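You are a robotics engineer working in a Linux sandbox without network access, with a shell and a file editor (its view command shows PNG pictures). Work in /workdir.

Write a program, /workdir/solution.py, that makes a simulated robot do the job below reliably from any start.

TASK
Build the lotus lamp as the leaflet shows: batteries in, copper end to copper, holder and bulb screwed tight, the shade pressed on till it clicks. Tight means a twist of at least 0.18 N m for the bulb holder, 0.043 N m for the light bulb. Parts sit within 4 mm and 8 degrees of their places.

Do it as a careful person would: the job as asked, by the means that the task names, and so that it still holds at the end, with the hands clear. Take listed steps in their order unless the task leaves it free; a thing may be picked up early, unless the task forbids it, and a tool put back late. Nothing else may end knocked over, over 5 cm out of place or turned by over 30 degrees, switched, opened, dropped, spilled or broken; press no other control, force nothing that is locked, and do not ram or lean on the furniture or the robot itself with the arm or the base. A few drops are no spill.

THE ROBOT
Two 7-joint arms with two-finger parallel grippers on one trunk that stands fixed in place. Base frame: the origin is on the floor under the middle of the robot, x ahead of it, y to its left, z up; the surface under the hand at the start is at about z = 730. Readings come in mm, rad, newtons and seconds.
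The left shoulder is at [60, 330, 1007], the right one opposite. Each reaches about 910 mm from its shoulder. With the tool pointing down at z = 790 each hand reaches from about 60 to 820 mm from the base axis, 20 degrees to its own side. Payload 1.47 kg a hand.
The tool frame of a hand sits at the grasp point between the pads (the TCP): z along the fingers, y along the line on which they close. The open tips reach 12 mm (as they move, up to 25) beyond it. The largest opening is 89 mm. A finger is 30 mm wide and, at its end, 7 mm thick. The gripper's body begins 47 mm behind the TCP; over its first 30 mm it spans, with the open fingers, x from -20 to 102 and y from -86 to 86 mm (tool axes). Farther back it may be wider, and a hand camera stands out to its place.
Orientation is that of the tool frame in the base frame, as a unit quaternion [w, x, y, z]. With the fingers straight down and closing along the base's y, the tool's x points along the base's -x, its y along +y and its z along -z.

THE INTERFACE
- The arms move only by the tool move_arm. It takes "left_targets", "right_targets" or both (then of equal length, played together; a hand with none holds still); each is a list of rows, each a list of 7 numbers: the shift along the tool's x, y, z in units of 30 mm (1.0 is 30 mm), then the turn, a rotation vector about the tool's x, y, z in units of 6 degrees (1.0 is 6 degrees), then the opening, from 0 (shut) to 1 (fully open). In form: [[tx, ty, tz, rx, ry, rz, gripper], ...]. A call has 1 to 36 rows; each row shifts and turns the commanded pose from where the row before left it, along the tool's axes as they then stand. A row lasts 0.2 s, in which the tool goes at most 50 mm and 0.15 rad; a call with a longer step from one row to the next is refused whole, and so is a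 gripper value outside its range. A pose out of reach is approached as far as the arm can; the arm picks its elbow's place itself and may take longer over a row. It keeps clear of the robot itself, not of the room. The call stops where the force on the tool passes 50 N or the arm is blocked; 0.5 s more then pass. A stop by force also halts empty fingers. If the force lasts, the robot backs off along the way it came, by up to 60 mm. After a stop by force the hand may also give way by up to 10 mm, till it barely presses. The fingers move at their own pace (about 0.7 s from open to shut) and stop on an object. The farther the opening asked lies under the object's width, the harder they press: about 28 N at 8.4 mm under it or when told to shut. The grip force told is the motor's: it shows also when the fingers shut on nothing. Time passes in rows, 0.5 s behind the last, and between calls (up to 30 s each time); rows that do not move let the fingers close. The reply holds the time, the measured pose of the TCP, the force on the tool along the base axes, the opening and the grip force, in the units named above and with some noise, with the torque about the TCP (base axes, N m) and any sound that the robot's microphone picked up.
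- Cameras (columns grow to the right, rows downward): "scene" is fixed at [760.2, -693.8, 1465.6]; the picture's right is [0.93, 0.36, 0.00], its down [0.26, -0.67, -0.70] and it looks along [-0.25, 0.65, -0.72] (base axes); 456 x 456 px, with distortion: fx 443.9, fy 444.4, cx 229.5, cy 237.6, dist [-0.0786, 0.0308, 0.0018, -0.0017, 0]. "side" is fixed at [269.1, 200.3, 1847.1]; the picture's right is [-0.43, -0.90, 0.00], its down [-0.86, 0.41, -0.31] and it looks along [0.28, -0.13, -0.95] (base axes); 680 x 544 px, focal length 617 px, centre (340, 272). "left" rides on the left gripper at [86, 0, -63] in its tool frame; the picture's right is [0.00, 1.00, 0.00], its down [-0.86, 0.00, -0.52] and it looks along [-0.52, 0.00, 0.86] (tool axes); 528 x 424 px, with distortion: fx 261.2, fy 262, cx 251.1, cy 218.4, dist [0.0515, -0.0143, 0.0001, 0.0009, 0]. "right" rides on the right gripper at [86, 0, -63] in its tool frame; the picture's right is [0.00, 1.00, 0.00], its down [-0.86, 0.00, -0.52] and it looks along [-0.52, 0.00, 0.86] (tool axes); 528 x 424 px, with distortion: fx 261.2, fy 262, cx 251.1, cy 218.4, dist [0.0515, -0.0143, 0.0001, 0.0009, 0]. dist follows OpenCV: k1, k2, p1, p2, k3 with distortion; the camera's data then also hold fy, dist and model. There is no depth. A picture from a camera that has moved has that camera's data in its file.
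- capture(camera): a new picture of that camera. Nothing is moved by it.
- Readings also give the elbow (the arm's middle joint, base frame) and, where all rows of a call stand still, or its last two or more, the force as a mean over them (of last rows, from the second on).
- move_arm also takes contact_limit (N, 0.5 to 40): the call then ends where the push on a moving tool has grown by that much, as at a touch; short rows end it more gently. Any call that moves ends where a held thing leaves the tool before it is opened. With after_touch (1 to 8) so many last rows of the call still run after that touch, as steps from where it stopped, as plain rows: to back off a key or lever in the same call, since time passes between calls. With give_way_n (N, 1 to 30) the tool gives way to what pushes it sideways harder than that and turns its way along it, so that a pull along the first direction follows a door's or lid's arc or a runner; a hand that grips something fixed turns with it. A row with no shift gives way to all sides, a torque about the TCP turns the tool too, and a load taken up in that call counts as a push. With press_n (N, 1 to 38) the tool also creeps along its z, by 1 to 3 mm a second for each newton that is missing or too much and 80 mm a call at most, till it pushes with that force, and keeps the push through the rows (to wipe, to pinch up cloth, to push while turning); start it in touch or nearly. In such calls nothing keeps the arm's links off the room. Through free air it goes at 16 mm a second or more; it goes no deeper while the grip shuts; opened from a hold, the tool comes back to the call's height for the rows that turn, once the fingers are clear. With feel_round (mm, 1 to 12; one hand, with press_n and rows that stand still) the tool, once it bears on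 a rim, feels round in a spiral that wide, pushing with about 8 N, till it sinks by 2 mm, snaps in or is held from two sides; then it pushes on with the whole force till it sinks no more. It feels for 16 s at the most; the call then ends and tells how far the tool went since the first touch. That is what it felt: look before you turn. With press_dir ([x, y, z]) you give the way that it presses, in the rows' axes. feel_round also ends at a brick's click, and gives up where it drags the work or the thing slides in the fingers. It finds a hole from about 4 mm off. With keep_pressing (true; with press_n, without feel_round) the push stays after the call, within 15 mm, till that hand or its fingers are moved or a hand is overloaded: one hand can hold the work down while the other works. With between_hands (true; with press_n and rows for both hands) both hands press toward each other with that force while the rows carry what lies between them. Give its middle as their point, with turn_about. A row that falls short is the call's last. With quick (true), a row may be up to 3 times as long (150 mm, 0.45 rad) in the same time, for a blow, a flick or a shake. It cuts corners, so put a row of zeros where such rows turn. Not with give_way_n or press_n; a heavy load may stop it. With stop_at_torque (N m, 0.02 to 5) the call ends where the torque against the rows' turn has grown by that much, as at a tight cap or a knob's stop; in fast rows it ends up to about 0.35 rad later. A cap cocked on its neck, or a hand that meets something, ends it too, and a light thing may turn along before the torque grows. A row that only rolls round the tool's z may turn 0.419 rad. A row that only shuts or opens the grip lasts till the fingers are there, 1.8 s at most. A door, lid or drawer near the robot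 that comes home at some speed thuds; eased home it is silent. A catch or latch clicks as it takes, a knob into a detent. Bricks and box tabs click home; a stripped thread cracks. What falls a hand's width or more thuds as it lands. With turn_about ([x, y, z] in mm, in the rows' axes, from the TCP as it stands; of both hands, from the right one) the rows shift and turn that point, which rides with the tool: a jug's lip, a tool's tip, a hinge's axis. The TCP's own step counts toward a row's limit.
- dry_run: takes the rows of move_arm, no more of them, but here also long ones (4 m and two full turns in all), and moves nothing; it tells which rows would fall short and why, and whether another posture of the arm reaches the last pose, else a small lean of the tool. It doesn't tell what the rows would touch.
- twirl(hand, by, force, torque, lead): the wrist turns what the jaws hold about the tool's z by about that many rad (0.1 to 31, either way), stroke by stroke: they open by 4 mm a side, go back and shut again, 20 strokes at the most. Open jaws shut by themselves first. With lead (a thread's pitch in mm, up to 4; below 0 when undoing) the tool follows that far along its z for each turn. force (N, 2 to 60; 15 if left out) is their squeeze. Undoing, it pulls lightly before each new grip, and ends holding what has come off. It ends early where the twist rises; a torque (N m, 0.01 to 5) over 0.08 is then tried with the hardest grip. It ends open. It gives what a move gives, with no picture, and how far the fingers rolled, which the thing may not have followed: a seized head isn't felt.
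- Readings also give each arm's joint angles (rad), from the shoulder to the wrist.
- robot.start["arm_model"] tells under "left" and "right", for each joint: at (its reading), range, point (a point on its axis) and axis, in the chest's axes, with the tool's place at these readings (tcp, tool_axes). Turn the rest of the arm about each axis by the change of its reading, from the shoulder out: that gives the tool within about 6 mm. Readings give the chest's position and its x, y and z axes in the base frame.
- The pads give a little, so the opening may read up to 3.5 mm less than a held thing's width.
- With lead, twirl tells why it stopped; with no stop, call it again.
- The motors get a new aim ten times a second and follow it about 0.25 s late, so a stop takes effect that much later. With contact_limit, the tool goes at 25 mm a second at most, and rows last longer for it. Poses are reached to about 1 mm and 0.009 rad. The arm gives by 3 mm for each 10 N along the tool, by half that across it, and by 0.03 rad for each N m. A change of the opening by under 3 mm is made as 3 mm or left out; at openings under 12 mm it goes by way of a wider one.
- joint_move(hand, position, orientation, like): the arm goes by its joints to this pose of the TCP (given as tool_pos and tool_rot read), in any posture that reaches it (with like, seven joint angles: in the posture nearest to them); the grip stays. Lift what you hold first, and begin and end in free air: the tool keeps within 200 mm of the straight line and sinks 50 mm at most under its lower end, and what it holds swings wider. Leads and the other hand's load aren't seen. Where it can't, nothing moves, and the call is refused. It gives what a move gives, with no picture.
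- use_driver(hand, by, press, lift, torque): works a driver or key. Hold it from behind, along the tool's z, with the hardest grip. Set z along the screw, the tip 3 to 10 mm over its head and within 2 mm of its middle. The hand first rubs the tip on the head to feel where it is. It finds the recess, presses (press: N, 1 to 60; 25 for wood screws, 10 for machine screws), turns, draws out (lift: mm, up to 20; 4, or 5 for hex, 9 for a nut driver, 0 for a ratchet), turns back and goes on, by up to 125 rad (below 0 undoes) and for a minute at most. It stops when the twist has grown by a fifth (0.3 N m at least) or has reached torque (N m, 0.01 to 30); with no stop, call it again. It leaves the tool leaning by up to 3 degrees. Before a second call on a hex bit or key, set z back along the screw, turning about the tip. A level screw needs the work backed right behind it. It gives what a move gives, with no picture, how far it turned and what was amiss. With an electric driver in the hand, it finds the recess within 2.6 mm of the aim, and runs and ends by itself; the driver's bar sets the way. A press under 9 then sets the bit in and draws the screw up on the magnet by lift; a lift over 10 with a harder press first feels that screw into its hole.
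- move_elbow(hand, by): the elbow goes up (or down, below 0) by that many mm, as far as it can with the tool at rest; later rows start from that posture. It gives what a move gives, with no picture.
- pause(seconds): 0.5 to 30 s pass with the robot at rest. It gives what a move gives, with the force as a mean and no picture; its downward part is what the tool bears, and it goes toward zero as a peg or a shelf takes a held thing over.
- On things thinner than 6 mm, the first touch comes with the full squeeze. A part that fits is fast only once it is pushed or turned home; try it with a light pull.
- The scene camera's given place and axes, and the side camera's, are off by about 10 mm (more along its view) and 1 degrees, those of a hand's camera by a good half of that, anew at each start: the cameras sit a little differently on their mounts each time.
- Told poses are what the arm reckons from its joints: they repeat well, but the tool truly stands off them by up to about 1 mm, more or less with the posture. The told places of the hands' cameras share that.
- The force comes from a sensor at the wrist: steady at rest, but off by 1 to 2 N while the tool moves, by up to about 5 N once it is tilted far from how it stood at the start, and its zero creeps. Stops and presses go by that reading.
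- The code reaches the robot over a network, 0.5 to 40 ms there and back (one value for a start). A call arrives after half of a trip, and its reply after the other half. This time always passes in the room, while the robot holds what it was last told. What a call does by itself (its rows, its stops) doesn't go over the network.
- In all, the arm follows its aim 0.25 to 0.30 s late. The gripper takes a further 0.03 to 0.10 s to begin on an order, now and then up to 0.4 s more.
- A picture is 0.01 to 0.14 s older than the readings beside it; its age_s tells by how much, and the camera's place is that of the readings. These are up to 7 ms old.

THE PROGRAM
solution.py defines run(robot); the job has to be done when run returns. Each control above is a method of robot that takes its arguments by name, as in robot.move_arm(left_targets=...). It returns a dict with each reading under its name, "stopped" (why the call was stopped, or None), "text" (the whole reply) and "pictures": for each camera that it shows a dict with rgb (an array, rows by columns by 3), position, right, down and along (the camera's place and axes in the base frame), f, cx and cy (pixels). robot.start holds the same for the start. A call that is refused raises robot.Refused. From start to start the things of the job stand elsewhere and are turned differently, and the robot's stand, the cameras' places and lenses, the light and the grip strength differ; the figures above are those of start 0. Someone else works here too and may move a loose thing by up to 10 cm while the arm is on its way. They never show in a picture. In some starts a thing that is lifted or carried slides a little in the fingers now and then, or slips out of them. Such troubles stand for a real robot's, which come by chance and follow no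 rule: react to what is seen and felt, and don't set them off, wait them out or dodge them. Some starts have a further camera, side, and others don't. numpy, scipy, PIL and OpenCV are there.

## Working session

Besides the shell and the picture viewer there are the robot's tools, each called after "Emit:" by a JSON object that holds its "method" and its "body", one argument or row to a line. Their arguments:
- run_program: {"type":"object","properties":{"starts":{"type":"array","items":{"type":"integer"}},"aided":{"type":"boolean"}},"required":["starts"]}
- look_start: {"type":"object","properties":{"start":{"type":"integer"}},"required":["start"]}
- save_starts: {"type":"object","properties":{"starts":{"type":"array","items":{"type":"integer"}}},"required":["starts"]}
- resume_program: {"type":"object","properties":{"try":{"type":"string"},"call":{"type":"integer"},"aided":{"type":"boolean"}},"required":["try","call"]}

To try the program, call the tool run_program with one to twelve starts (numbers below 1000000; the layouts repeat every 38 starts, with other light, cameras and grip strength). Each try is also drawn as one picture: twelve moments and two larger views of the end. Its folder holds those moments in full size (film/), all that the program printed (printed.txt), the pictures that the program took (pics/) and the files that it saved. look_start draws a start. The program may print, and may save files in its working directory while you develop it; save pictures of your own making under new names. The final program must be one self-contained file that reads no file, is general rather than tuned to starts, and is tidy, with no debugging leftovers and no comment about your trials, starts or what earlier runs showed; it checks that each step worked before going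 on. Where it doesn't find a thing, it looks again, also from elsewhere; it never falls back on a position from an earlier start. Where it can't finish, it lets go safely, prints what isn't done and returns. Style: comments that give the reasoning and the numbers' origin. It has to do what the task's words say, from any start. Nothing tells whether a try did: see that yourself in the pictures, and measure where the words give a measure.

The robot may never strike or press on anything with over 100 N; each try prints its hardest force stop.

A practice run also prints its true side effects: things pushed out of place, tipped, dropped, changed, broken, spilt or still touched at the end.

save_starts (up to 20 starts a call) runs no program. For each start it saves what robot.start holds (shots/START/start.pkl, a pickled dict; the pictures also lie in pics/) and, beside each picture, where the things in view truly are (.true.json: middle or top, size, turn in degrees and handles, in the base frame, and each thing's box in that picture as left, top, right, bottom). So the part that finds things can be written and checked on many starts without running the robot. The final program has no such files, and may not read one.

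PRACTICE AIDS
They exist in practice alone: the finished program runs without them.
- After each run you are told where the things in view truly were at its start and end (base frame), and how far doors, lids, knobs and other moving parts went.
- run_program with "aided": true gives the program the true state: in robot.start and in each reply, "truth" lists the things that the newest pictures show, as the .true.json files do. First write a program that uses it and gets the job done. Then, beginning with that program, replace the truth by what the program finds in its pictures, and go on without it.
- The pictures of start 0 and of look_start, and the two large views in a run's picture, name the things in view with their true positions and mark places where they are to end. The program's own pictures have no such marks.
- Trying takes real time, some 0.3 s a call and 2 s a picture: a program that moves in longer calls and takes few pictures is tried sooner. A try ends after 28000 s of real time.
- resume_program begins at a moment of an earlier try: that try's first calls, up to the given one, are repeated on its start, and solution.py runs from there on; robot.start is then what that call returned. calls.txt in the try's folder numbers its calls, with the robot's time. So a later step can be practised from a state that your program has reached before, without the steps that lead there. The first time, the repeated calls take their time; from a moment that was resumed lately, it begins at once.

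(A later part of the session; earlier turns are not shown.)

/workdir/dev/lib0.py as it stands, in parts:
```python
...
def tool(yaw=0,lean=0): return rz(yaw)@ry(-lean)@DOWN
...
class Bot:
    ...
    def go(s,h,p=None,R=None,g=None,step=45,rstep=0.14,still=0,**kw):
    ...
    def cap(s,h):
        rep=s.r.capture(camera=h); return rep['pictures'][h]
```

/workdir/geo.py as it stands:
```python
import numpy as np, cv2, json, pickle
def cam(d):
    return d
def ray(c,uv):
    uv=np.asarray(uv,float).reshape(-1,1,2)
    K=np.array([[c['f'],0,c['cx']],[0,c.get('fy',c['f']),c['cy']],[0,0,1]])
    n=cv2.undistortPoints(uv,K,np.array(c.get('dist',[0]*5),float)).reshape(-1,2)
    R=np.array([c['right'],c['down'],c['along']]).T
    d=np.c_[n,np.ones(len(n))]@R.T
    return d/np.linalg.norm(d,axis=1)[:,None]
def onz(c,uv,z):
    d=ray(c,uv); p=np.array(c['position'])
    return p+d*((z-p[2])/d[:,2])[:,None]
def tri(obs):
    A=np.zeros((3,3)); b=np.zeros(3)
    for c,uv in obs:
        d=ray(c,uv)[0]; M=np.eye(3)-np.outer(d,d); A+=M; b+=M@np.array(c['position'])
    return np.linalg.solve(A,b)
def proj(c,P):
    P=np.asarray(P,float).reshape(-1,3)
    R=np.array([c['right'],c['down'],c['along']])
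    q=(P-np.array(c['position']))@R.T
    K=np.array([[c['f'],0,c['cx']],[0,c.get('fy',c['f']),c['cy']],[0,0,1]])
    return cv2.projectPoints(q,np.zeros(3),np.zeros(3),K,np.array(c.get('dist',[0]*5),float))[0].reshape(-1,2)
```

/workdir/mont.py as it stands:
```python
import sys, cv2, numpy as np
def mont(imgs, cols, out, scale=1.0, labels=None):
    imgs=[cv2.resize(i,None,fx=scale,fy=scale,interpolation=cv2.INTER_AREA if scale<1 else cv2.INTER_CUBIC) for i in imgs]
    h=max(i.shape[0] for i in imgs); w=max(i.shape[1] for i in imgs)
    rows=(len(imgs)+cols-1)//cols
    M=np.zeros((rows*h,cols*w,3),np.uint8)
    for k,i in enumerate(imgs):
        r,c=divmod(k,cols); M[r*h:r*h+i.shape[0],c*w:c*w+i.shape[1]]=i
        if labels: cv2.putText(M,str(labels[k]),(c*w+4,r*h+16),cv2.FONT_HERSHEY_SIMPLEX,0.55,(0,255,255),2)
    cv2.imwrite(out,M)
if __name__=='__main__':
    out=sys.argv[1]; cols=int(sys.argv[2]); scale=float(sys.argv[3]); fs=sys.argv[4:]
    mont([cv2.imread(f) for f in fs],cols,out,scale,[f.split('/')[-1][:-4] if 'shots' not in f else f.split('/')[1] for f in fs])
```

Emit:
{"method": "run_program", "body": {
  "starts": [0],
  "aided": true
}}

```text
start 0: the program ran to its end; ended at 37 s after 37 calls; force stops 0; side effects: none; picture: runs/004_start0/film.png
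truly, at the start (base frame, mm): lamp foot middle [555.0, 79.0, 844.0], turned 114.0 degrees; battery middle [384.0, -119.0, 743.0], turned -78.0 degrees; battery middle [397.0, -182.0, 743.0], turned -78.0 degrees; foot cover middle [619.0, -357.0, 756.0], turned 93.0 degrees; stem sleeve middle [601.0, -263.0, 744.0], turned 143.0 degrees; leaf pair middle [657.0, -90.0, 743.0], turned 23.0 degrees; stem sleeve middle [452.0, -219.0, 744.0], turned -13.0 degrees; leaf pair middle [667.0, -179.0, 743.0], turned -168.0 degrees; stem sleeve middle [606.0, -17.0, 738.0], turned -177.0 degrees; calyx middle [466.0, 348.0, 743.0], turned 173.0 degrees; large petal tier middle [658.0, 482.0, 752.0], turned -62.0 degrees; spacer middle [508.0, 541.0, 740.0], turned 50.0 degrees; medium petal tier middle [593.0, 257.0, 757.0], turned 151.0 degrees; spacer middle [377.0, 260.0, 740.0], turned -16.0 degrees; small petal tier middle [368.0, 474.0, 758.0], turned -39.0 degrees; stamen crown middle [460.0, 267.0, 741.0], turned -97.0 degrees
truly, at the end (base frame, mm): lamp foot middle [555.0, 79.0, 844.0], turned 114.0 degrees; battery middle [384.0, -119.0, 743.0], turned -78.0 degrees; battery middle [397.0, -182.0, 743.0], turned -78.0 degrees; foot cover middle [619.0, -357.0, 756.0], turned 93.0 degrees; stem sleeve middle [601.0, -263.0, 744.0], turned 143.0 degrees; leaf pair middle [657.0, -90.0, 743.0], turned 23.0 degrees; stem sleeve middle [452.0, -219.0, 744.0], turned -13.0 degrees; leaf pair middle [667.0, -179.0, 743.0], turned -168.0 degrees; stem sleeve middle [606.0, -17.0, 738.0], turned -177.0 degrees; calyx middle [466.0, 348.0, 743.0], turned 173.0 degrees; large petal tier middle [658.0, 482.0, 752.0], turned -62.0 degrees; spacer middle [508.0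, 541.0, 740.0], turned 50.0 degrees; medium petal tier middle [593.0, 257.0, 757.0], turned 151.0 degrees; spacer middle [377.0, 260.0, 740.0], turned -16.0 degrees; small petal tier middle [368.0, 474.0, 758.0], turned -39.0 degrees; stamen crown middle [460.0, 267.0, 741.0], turned -97.0 degrees
, 'right_elbow', "left joints allow a turn about the tool's z of", 'chest position', 'chest axes', 'truth', 'pictures'])
go left [897.02 240.   973.78] err [-28.12  -2.5    7.42] 0.29 F [-0.2, -0.2, -0.3] gap 88.8 0.0 stop None pics [] t 5.9 []
go left [897.02 160.   973.78] err [-27.72  77.     7.92] 0.39 F [-0.1, -0.2, -0.1] gap 88.8 0.0 stop None pics [] t 6.7 []
go left [897.02  80.   973.78] err [-27.82 154.5    7.82] 0.39 F [0.0, -0.1, -0.2] gap 88.8 0.0 stop None pics [] t 7.6 []
go left [854.52  80.   900.17] err [ 6.28 87.6  46.03] 0.25 F [0.2, -0.2, -0.2] gap 88.8 0.1 stop None pics [] t 8.8 []
go left [854.52 160.   900.17] err [ 0.28 -0.2  -0.37] 0.37 F [-0.3, 0.1, 0.1] gap 88.8 0.0 stop None pics [] t 9.7 []
go left [854.52 240.   900.17] err [-0.22  0.3  -0.17] 0.37 F [0.0, 0.4, 0.2] gap 88.8 0.0 stop None pics [] t 10.9 []
go left [814.52 240.   830.89] err [-0.22 -0.5   0.91] 0.56 F [-0.6, -0.4, -0.1] gap 88.8 0.1 stop None pics [] t 11.9 []
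go left [814.52 160.   830.89] err [ 0.48  1.1  -0.29] 0.56 F [0.2, 0.1, -0.1] gap 88.8 0.1 stop None pics [] t 12.9 []
go left [814.52  80.   830.89] err [-0.32  0.7  -0.39] 0.37 F [0.1, -0.1, 0.1] gap 88.8 0.0 stop None pics [] t 14.7 []
go left [ 760  300 1050] err [ 0.1 -1.7  0.9] 0.12 F [-0.1, 0.0, 0.0] gap 88.8 0.0 stop None pics [] t 17.5 []
go left [ 450  330 1050] err [-0.9 -1.3  0.7] 0.41 F [-0.2, 0.1, 0.0] gap 88.8 0.1 stop None pics [] t 19.4 []
go right [ 600 -228 1050] err [-0.4 -1.8 -0.2] 0.12 F [-0.1, 0.1, 0.6] gap 88.8 0.1 stop None pics [] t 22.0 []
go right [897.02 -80.   973.78] err [-57.92 -27.6   15.12] 0.22 F [0.0, 0.1, 0.5] gap 88.8 0.1 stop None pics [] t 26.4 []
go right [897.02   0.   973.78] err [ -58.02 -107.8    13.42] 0.12 F [-0.1, 0.2, 0.3] gap 88.8 0.1 stop None pics [] t 27.2 []
go right [854.52   0.   900.17] err [-16.02 -99.2   80.13] 0.14 F [0.1, 0.2, 0.4] gap 88.8 0.1 stop None pics [] t 28.0 []
go right [854.52 -80.   900.17] err [-10.32  -9.9   38.73] 0.14 F [-0.2, 0.3, 0.5] gap 88.8 0.1 stop None pics [] t 29.8 []
go right [814.52 -80.   830.89] err [0.88 0.2  0.31] 0.23 F [0.3, 0.2, 0.4] gap 88.8 0.1 stop None pics [] t 31.1 []
go right [814.52   0.   830.89] err [-0.52  0.1  -0.69] 0.12 F [0.1, 0.2, 0.4] gap 88.8 0.0 stop None pics [] t 32.2 []
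go right [ 760 -200 1050] err [-1.2  0.3 -2.5] 0.59 F [0.1, 0.8, 0.0] gap 88.8 0.0 stop None pics [] t 34.2 []
go right [ 450 -300 1050] err [0.6 0.6 1.8] 0.41 F [-0.2, 0.1, 0.2] gap 88.8 0.2 stop None pics [] t 37.2 []
```

```bash
cd /workdir; ls runs/004_start0 runs/004_start0/pics; head -40 runs/004_start0/printed.txt | cut -c1-400; head -5 runs/004_start0/calls.txt | cut -c1-300
```

```text
runs/004_start0:
calls.txt
film
film.png
pics
printed.txt
solution.py

runs/004_start0/pics:
000_left.json
000_left.png
000_right.json
000_right.png
000_scene.json
000_scene.png
000_side.json
000_side.png
005_left.json
005_left.png
007_left.json
007_left.png
009_left.json
009_left.png
011_left.json
011_left.png
013_left.json
013_left.png
015_left.json
015_left.png
018_left.json
018_left.png
020_left.json
020_left.png
022_left.json
022_left.png
029_right.json
029_right.png
031_right.json
031_right.png
033_right.json
033_right.png
035_right.json
035_right.png
037_right.json
037_right.png
040_right.json
040_right.png
go right [ 380 -330 1070] err [ 0.2 -0.1  0.2] 0.00 F [-0.1, 0.1, 0.1] gap 88.8 0.0 stop None pics [] t 2.0 []
go left [ 600  228 1050] err [0.  0.2 0.1] 0.31 F [0.0, -0.1, 0.0] gap 88.8 0.0 stop None pics [] t 3.6 []
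clock: 3.6
left_tool_pos: [600.0, 228.2, 1050.1]
left_tool_rot: [0.249, -0.001, 0.969, 0.002]
left_wrist_force: [0.0, -0.1, 0.0]
left_wrist_torque: [0.02, 0.0, 0.03]
left_finger_gap: 88.8
left_finger_force: 0.0
left_joint angles: [1.607, -0.375, -1.251, 2.059, -0.716, 0.812, -2.447]
left_elbow: [113.0, 419.9, 1285.9]
right_tool_pos: [380.2, -330.1, 1070.2]
right_tool_rot: [0.0, 0.0, 1.0, 0.0]
right_wrist_force: [0.0, 0.1, 0.2]
right_wrist_torque: [-0.02, 0.0, -0.01]
right_finger_gap: 88.8
right_finger_force: 0.0
right_joint angles: [1.175, -0.871, -0.744, 2.201, -0.546, 1.646, -2.548]
right_elbow: [15.9, -526.9, 1225.1]
left joints allow a turn about the tool's z of: [0.873, -5.76]
chest position: [0.1, 0.1, 1006.8]
chest axes: [[1.0, 0.0, 0.0], [0.0, 1.0, 0.0], [0.0, 0.0, 1.0]]
dict_keys(['stopped', 'text', 'clock', 'left_tool_pos', 'left_tool_rot', 'left_wrist_force', 'left_wrist_torque', 'left_finger_gap', 'left_finger_force', 'left_joint angles', 'left_elbow', 'right_tool_pos', 'right_tool_rot', 'right_wrist_force', 'right_wrist_torque', 'right_finger_gap', 'right_finger_force', 'right_joint angles', 'right_elbow', "left joints allow a turn about the tool's z of", 'ch
go left [897.02 240.   973.78] err [-28.12  -2.5    7.42] 0.29 F [-0.2, -0.2, -0.3] gap 88.8 0.0 stop None pics [] t 5.9 []
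go left [897.02 160.   973.78] err [-27.72  77.     7.92] 0.39 F [-0.1, -0.2, -0.1] gap 88.8 0.0 stop None pics [] t 6.7 []
go left [897.02  80.   973.78] err [-27.82 154.5    7.82] 0.39 F [0.0, -0.1, -0.2] gap 88.8 0.0 stop None pics [] t 7.6 []
go left [854.52  80.   900.17] err [ 6.28 87.6  46.03] 0.25 F [0.2, -0.2, -0.2] gap 88.8 0.1 stop None pics [] t 8.8 []
go left [854.52 160.   900.17] err [ 0.28 -0.2  -0.37] 0.37 F [-0.3, 0.1, 0.1] gap 88.8 0.0 stop None pics [] t 9.7 []
go left [854.52 240.   900.17] err [-0.22  0.3  -0.17] 0.37 F [0.0, 0.4, 0.2] gap 88.8 0.0 stop None pics [] t 10.9 []
go left [814.52 240.   830.89] err [-0.22 -0.5   0.91] 0.56 F [-0.6, -0.4, -0.1] gap 88.8 0.1 stop None pics [] t 11.9 []
go left [814.52 160.   830.89] err [ 0.48  1.1  -0.29] 0.56 F [0.2, 0.1, -0.1] gap 88.8 0.1 stop None pics [] t 12.9 []
go left [814.52  80.   830.89] err [-0.32  0.7  -0.39] 0.37 F [0.1, -0.1, 0.1] gap 88.8 0.0 stop None pics [] t 14.7 []
go left [ 760  300 1050] err [ 0.1 -1.7  0.9] 0.12 F [-0.1, 0.0, 0.0] gap 88.8 0.0 stop None pics [] t 17.5 []
go left [ 450  330 1050] err [-0.9 -1.3  0.7] 0.41 F [-0.2, 0.1, 0.0] gap 88.8 0.1 stop None pics [] t 19.4 []
go right [ 600 -228 1050] err [-0.4 -1.8 -0.2] 0.12 F [-0.1, 0.1, 0.6] gap 88.8 0.1 stop None pics [] t 22.0 []
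go right [897.02 -80.   973.78] err [-57.92 -27.6   15.12] 0.22 F [0.0, 0.1, 0.5] gap 88.8 0.1 stop None pics [] t 26.4 []
go right [897.02   0.   973.78] err [ -58.02 -107.8    13.42] 0.12 F [-0.1, 0.2, 0.3] gap 88.8 0.1 stop None pics [] t 27.2 []
go right [854.52   0.   900.17] err [-16.02 -99.2   80.13] 0.14 F [0.1, 0.2, 0.4] gap 88.8 0.1 stop None pics [] t 28.0 []
go right [854.52 -80.   900.17] err [-10.32  -9.9   38.73] 0.14 F [-0.2, 0.3, 0.5] gap 88.8 0.1 stop None pics [] t 29.8 []
go right [814.52 -80.   830.89] err [0.88 0.2  0.31] 0.23 F [0.3, 0.2, 0.4] gap 88.8 0.1 stop None pics [] t 31.1 []
1 2.0 s move_arm
2 3.6 s move_arm
3 5.9 s move_arm
4 5.9 s capture
5 6.7 s move_arm
```

```bash
cd /workdir; cat > leaf.py <<'EOF'
import glob,sys
from geo import *
fs=sorted(glob.glob('runs/004_start0/pics/0[0-9][0-9]_left.png')+glob.glob('runs/004_start0/pics/0[0-9][0-9]_right.png'))
fs=[f for f in fs if '000_' not in f]
S=3.0
up=np.array([0.5,0,0.866]); n=np.array([-0.866,0,0.5])
W,H=int(440*S),int(310*S)
u,v=np.meshgrid(np.arange(W),np.arange(H))
P=np.array([805,295,731.])+np.array([0,-1,0])*(u[...,None]/S)+up*((H-v[...,None])/S)
best=np.full((H,W),-1e9); out=np.zeros((H,W,3),np.uint8)
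for f in fs:
    c=json.load(open(f[:-4]+'.json')); im=cv2.imread(f)
    uv=proj(c,P.reshape(-1,3)).reshape(H,W,2).astype(np.float32)
    w=cv2.remap(im,uv[...,0],uv[...,1],cv2.INTER_CUBIC)
    d=np.linalg.norm(P-np.array(c['position']),axis=2)
    ok=(uv[...,0]>0)&(uv[...,0]<527)&(uv[...,1]>0)&(uv[...,1]<423)&((uv[...,1]<265)|(abs(uv[...,0]-251)<100))
    sc=np.where(ok,-d,-1e9); m=sc>best; out[m]=w[m]; best[m]=sc[m]
cv2.imwrite('tmp/leaf.png',out)
EOF
python3 leaf.py
```

```text
(no output)
```

View /workdir/tmp/leaf.png

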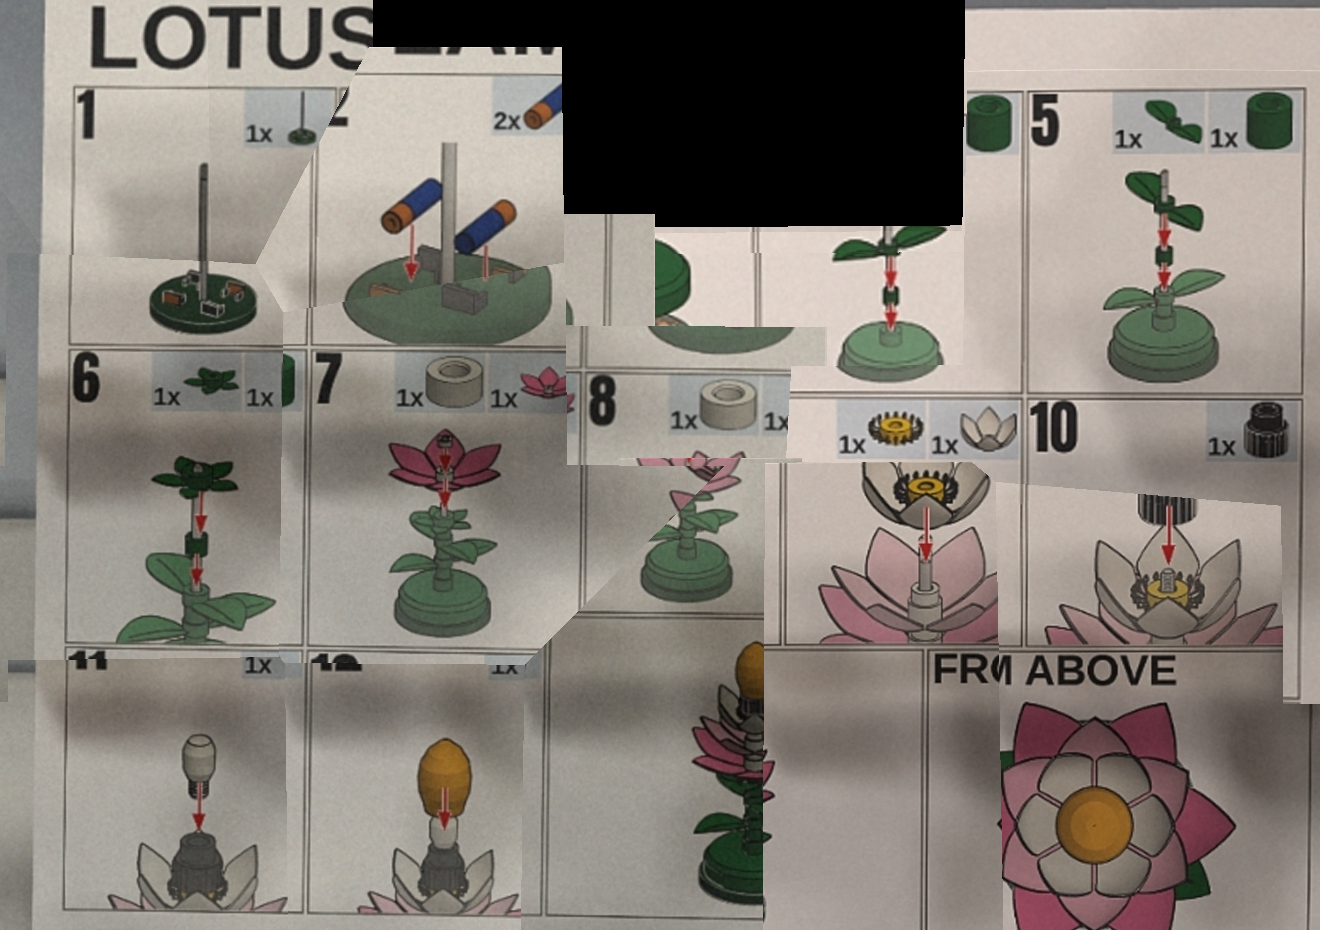

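```bash
cd /workdir; python3 - <<'EOF'
import cv2
from mont import mont
fs=['005_left','011_left','013_left','015_left','029_right','035_right','037_right','040_right','022_left']
mont([cv2.rotate(cv2.imread(f'runs/004_start0/pics/{f}.png'),cv2.ROTATE_180)[110:] for f in fs],3,'tmp/a.png',1.25,fs)
EOF
```

```text
(no output)
```

View /workdir/tmp/a.png

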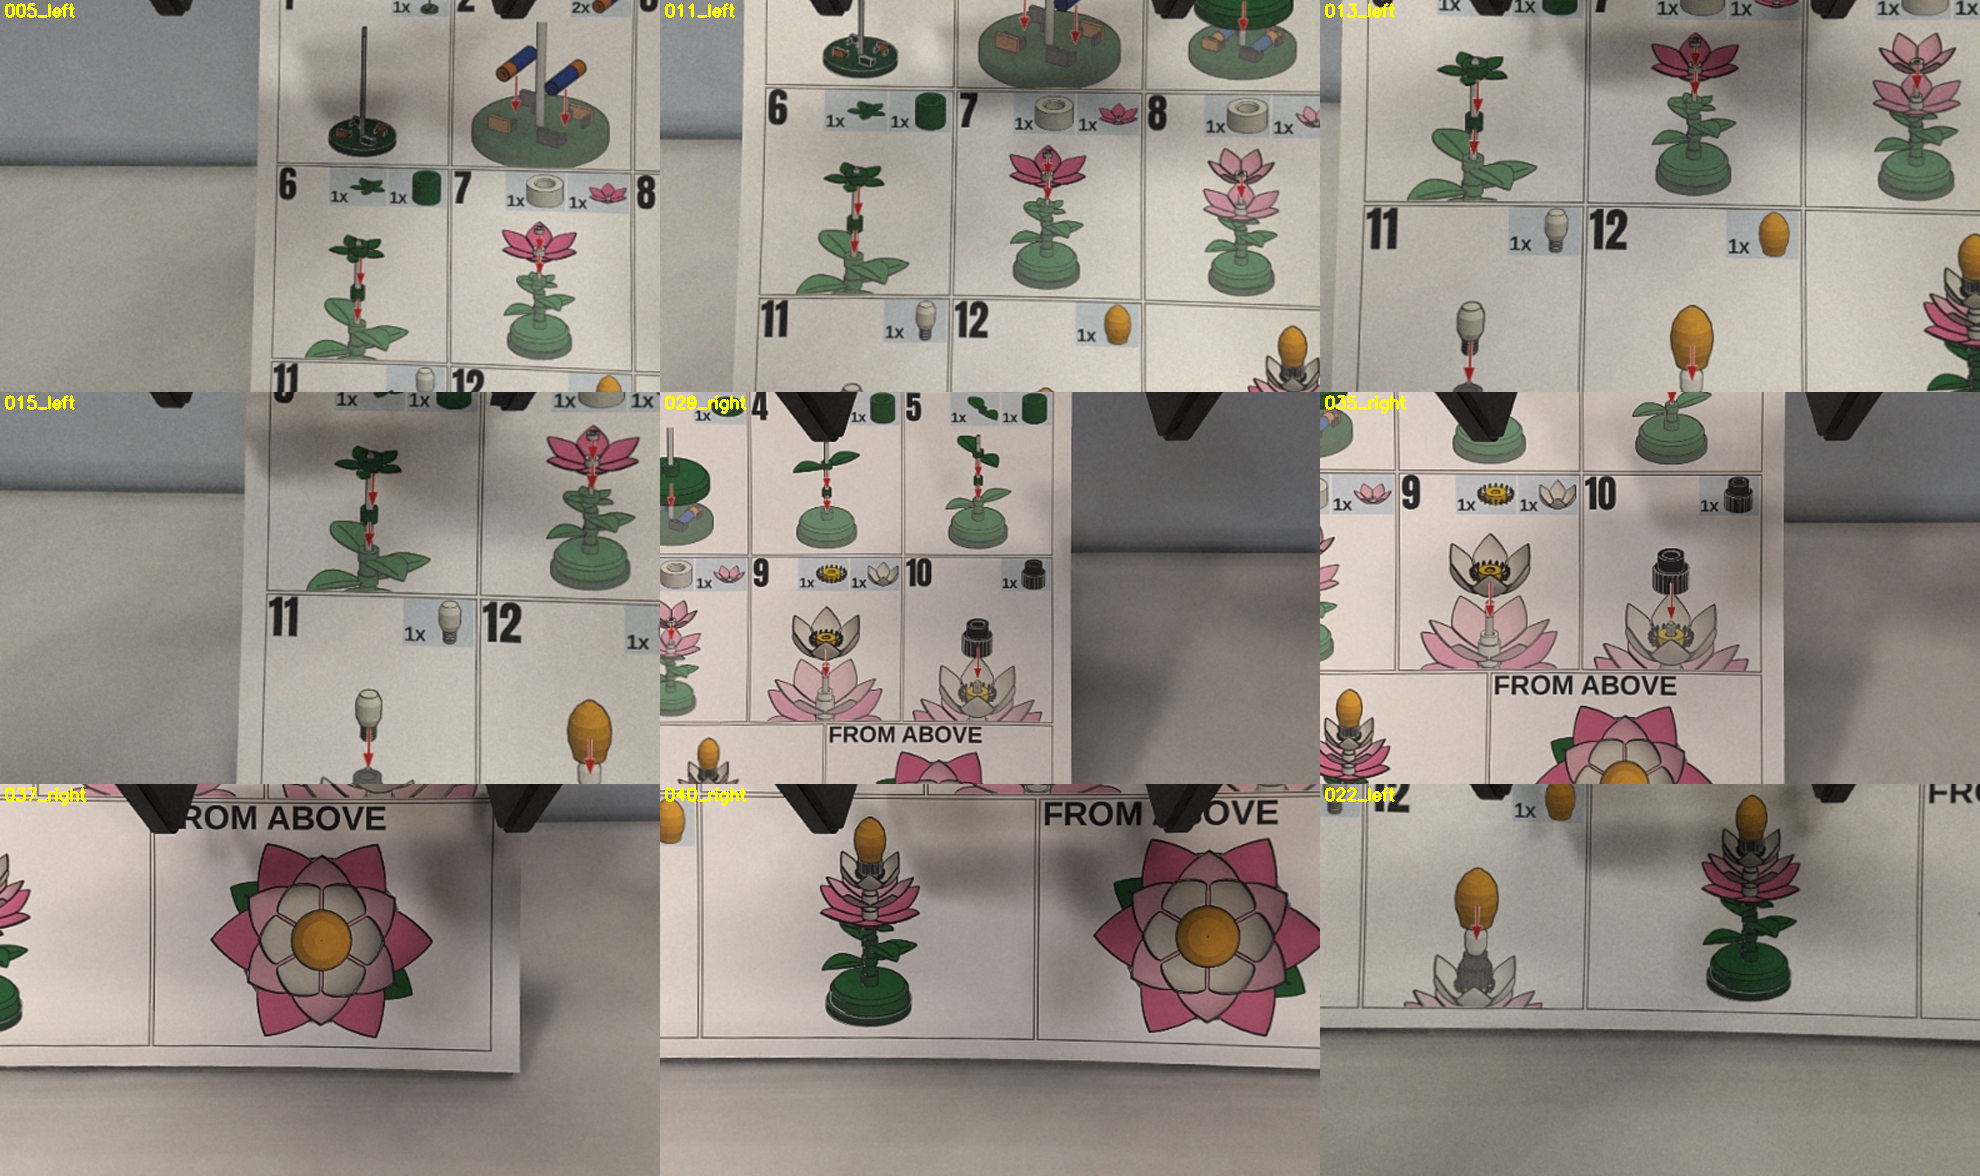

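```bash
cd /workdir; python3 - <<'EOF'
from geo import *
d=pickle.load(open('shots/0/start.pkl','rb'))['pictures']
print(onz(d['right'],[(331,208),(211,131),(190,163),(131,72)],748))
EOF
cat > dev/e2.py <<'EOF'
def run(robot):
    b=Bot(robot)
    R=tool()
    b.go('right',[400,-330,1070])
    for x,y in [(466,348),(460,267),(377,260),(368,474),(593,257),(658,482)]:
        b.go('left',[x+50,y,815],R); b.cap('left')
    b.go('left',[600,300,1010],R)
    b.go('left',[555+60,79,1010],R); b.cap('left')
    b.go('left',[555+20,79+10,985],R); b.cap('left')
    b.go('left',[555,200,1010],R)
    b.go('left',[555,200,800],tool(-90))
    b.go('left',[555,79+40,790],tool(-90)); b.cap('left')
    b.go('left',[555,200,800],tool(-90))
    b.go('left',[555,200,940],tool(-90))
    b.go('left',[555,79+45,925],tool(-90)); b.cap('left')
    b.go('left',[500,330,1010],R)
    for x,y in [(390,-150),(452,-219),(400,-280),(450,-310),(330,-400),(560,-90),(606,-37),(667,-179),(619,-357)]:
        b.go('right',[x+50,y,800 if y<-100 else 820],R); b.cap('right')
    b.go('right',[500,-330,1010],R)
EOF
cat dev/lib0.py dev/e2.py > solution.py
```

```text
[[ 535.28604281  -82.75133884  748.        ]
 [ 410.87069553 -273.72381441  748.        ]
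 [ 457.93811253 -309.3787945   748.        ]
 [ 340.13522281 -368.93817168  748.        ]]
```

```bash
cd /workdir; sed -i 's/79+40,790/79+62,790/; s/79+45,925/79+55,935/' dev/e2.py; cat dev/lib0.py dev/e2.py > solution.py
```

```text
(no output)
```

Emit:
{"method": "run_program", "body": {
  "starts": [0],
  "aided": true
}}

```text
start 0: the program ran to its end; ended at 44 s after 46 calls; force stops 0; side effects: none; picture: runs/005_start0/film.png
truly, at the start (base frame, mm): lamp foot middle [555.0, 79.0, 844.0], turned 114.0 degrees; battery middle [384.0, -119.0, 743.0], turned -78.0 degrees; battery middle [397.0, -182.0, 743.0], turned -78.0 degrees; foot cover middle [619.0, -357.0, 756.0], turned 93.0 degrees; stem sleeve middle [601.0, -263.0, 744.0], turned 143.0 degrees; leaf pair middle [657.0, -90.0, 743.0], turned 23.0 degrees; stem sleeve middle [452.0, -219.0, 744.0], turned -13.0 degrees; leaf pair middle [667.0, -179.0, 743.0], turned -168.0 degrees; stem sleeve middle [606.0, -17.0, 738.0], turned -177.0 degrees; calyx middle [466.0, 348.0, 743.0], turned 173.0 degrees; large petal tier middle [658.0, 482.0, 752.0], turned -62.0 degrees; spacer middle [508.0, 541.0, 740.0], turned 50.0 degrees; medium petal tier middle [593.0, 257.0, 757.0], turned 151.0 degrees; spacer middle [377.0, 260.0, 740.0], turned -16.0 degrees; small petal tier middle [368.0, 474.0, 758.0], turned -39.0 degrees; stamen crown middle [460.0, 267.0, 741.0], turned -97.0 degrees
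truly, at the end (base frame, mm): lamp foot middle [555.0, 79.0, 844.0], turned 114.0 degrees; battery middle [384.0, -119.0, 743.0], turned -78.0 degrees; battery middle [397.0, -182.0, 743.0], turned -78.0 degrees; foot cover middle [619.0, -357.0, 756.0], turned 93.0 degrees; stem sleeve middle [601.0, -263.0, 744.0], turned 143.0 degrees; leaf pair middle [657.0, -90.0, 743.0], turned 23.0 degrees; stem sleeve middle [452.0, -219.0, 744.0], turned -13.0 degrees; leaf pair middle [667.0, -179.0, 743.0], turned -168.0 degrees; stem sleeve middle [606.0, -17.0, 738.0], turned -177.0 degrees; calyx middle [466.0, 348.0, 743.0], turned 173.0 degrees; large petal tier middle [658.0, 482.0, 752.0], turned -62.0 degrees; spacer middle [508.0, 541.0, 740.0], turned 50.0 degrees; medium petal tier middle [593.0, 257.0, 757.0], turned 151.0 degrees; spacer middle [377.0, 260.0, 740.0], turned -16.0 degrees; small petal tier middle [368.0, 474.0, 758.0], turned -39.0 degrees; stamen crown middle [460.0, 267.0, 741.0], turned -97.0 degrees
.7 0. ] 0.47 F [-0.3, -0.3, 0.1] gap 88.8 0.2 stop None pics [] t 6.5 []
go left [643 257 815] err [-0.3 -0.9  0.1] 0.34 F [0.0, -0.2, -0.2] gap 88.8 0.0 stop None pics [] t 8.8 []
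go left [708 482 815] err [0.7 0.3 0.5] 0.28 F [-0.4, 0.2, -0.4] gap 88.8 0.0 stop None pics [] t 10.7 []
go left [ 600  300 1010] err [-0.6 -1.8 -0.4] 0.28 F [0.1, -0.4, 0.0] gap 88.8 0.1 stop None pics [] t 12.8 []
go left [ 615   79 1010] err [ 2.2  1.  -1.2] 0.38 F [1.0, 0.3, -0.1] gap 88.8 0.0 stop None pics [] t 14.4 []
go left [575  89 985] err [-0.4 -1.   0.8] 0.43 F [-0.1, 0.0, 0.3] gap 88.8 0.0 stop None pics [] t 15.4 []
go left [ 555  200 1010] err [ 0.1  0.4 -0.3] 0.34 F [0.1, -0.3, -0.1] gap 88.8 0.1 stop None pics [] t 17.4 []
go left [555 200 800] err [ 0.2 -1.  77. ] 33.28 F [0.1, 0.5, -0.3] gap 88.8 0.0 stop None pics [] t 19.7 []
go left [555 141 790] err [ 0.  59.4 87.2] 33.28 F [0.1, -0.3, 0.0] gap 88.8 0.1 stop None pics [] t 21.2 []
go left [555 200 800] err [-0.1  0.3 77.2] 33.28 F [0.0, -0.2, -0.3] gap 88.8 0.1 stop None pics [] t 22.0 []
go left [555 200 940] err [ -0.1   0.3 -62.8] 33.28 F [0.3, -0.2, -0.2] gap 88.8 0.1 stop None pics [] t 22.8 []
go left [555 134 935] err [ -0.1  66.3 -57.8] 33.28 F [0.1, -0.1, -0.3] gap 88.8 0.0 stop None pics [] t 23.6 []
go left [ 500  330 1010] err [-0.1 -0.3 -0.4] 0.20 F [-0.1, -0.1, -0.1] gap 88.8 0.1 stop None pics [] t 26.6 []
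go right [ 440 -150  800] err [-0.1 -0.8  0.3] 0.32 F [-0.1, 0.2, 0.3] gap 88.8 0.1 stop None pics [] t 28.8 []
go right [ 502 -219  800] err [0.7 0.6 0.2] 0.41 F [-0.4, 0.5, 0.6] gap 88.8 0.1 stop None pics [] t 30.0 []
go right [ 450 -280  800] err [-0.8 -0.5  0.1] 0.16 F [0.1, 0.4, 0.5] gap 88.8 0.1 stop None pics [] t 31.1 []
go right [ 500 -310  800] err [ 0.4  0.6 -1. ] 0.26 F [-0.2, 0.5, 0.0] gap 88.8 0.0 stop None pics [] t 32.3 []
go right [ 380 -400  800] err [-0.2 -0.8  0.9] 0.20 F [-0.2, 0.3, 0.3] gap 88.8 0.1 stop None pics [] t 33.7 []
go right [610 -90 820] err [-0.2 -0.3  0.3] 0.20 F [-0.1, 0.3, 0.2] gap 88.8 0.0 stop None pics [] t 36.9 []
go right [656 -37 820] err [-0.8  0.7 -0.7] 0.36 F [-0.1, 0.4, 0.3] gap 88.8 0.1 stop None pics [] t 38.0 []
go right [ 717 -179  800] err [0.2 1.8 0.5] 0.11 F [-0.2, -0.1, 0.3] gap 88.8 0.0 stop None pics [] t 40.2 []
go right [ 669 -357  800] err [-0.9 -1.2 -0.2] 0.11 F [0.0, 0.0, 0.3] gap 88.8 0.1 stop None pics [] t 42.0 []
go right [ 500 -330 1010] err [0.8 0.7 0.3] 0.34 F [0.0, -0.2, 0.7] gap 88.8 0.2 stop None pics [] t 44.0 []
```

```bash
cd /workdir; python3 mont.py tmp/a.png 3 1.2 $(ls runs/005_start0/pics/*_left.png | grep -v 000_ | head -9); python3 mont.py tmp/b.png 3 1.2 $(ls runs/005_start0/pics/*_right.png | grep -v 000_)
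```

```text
(no output)
```

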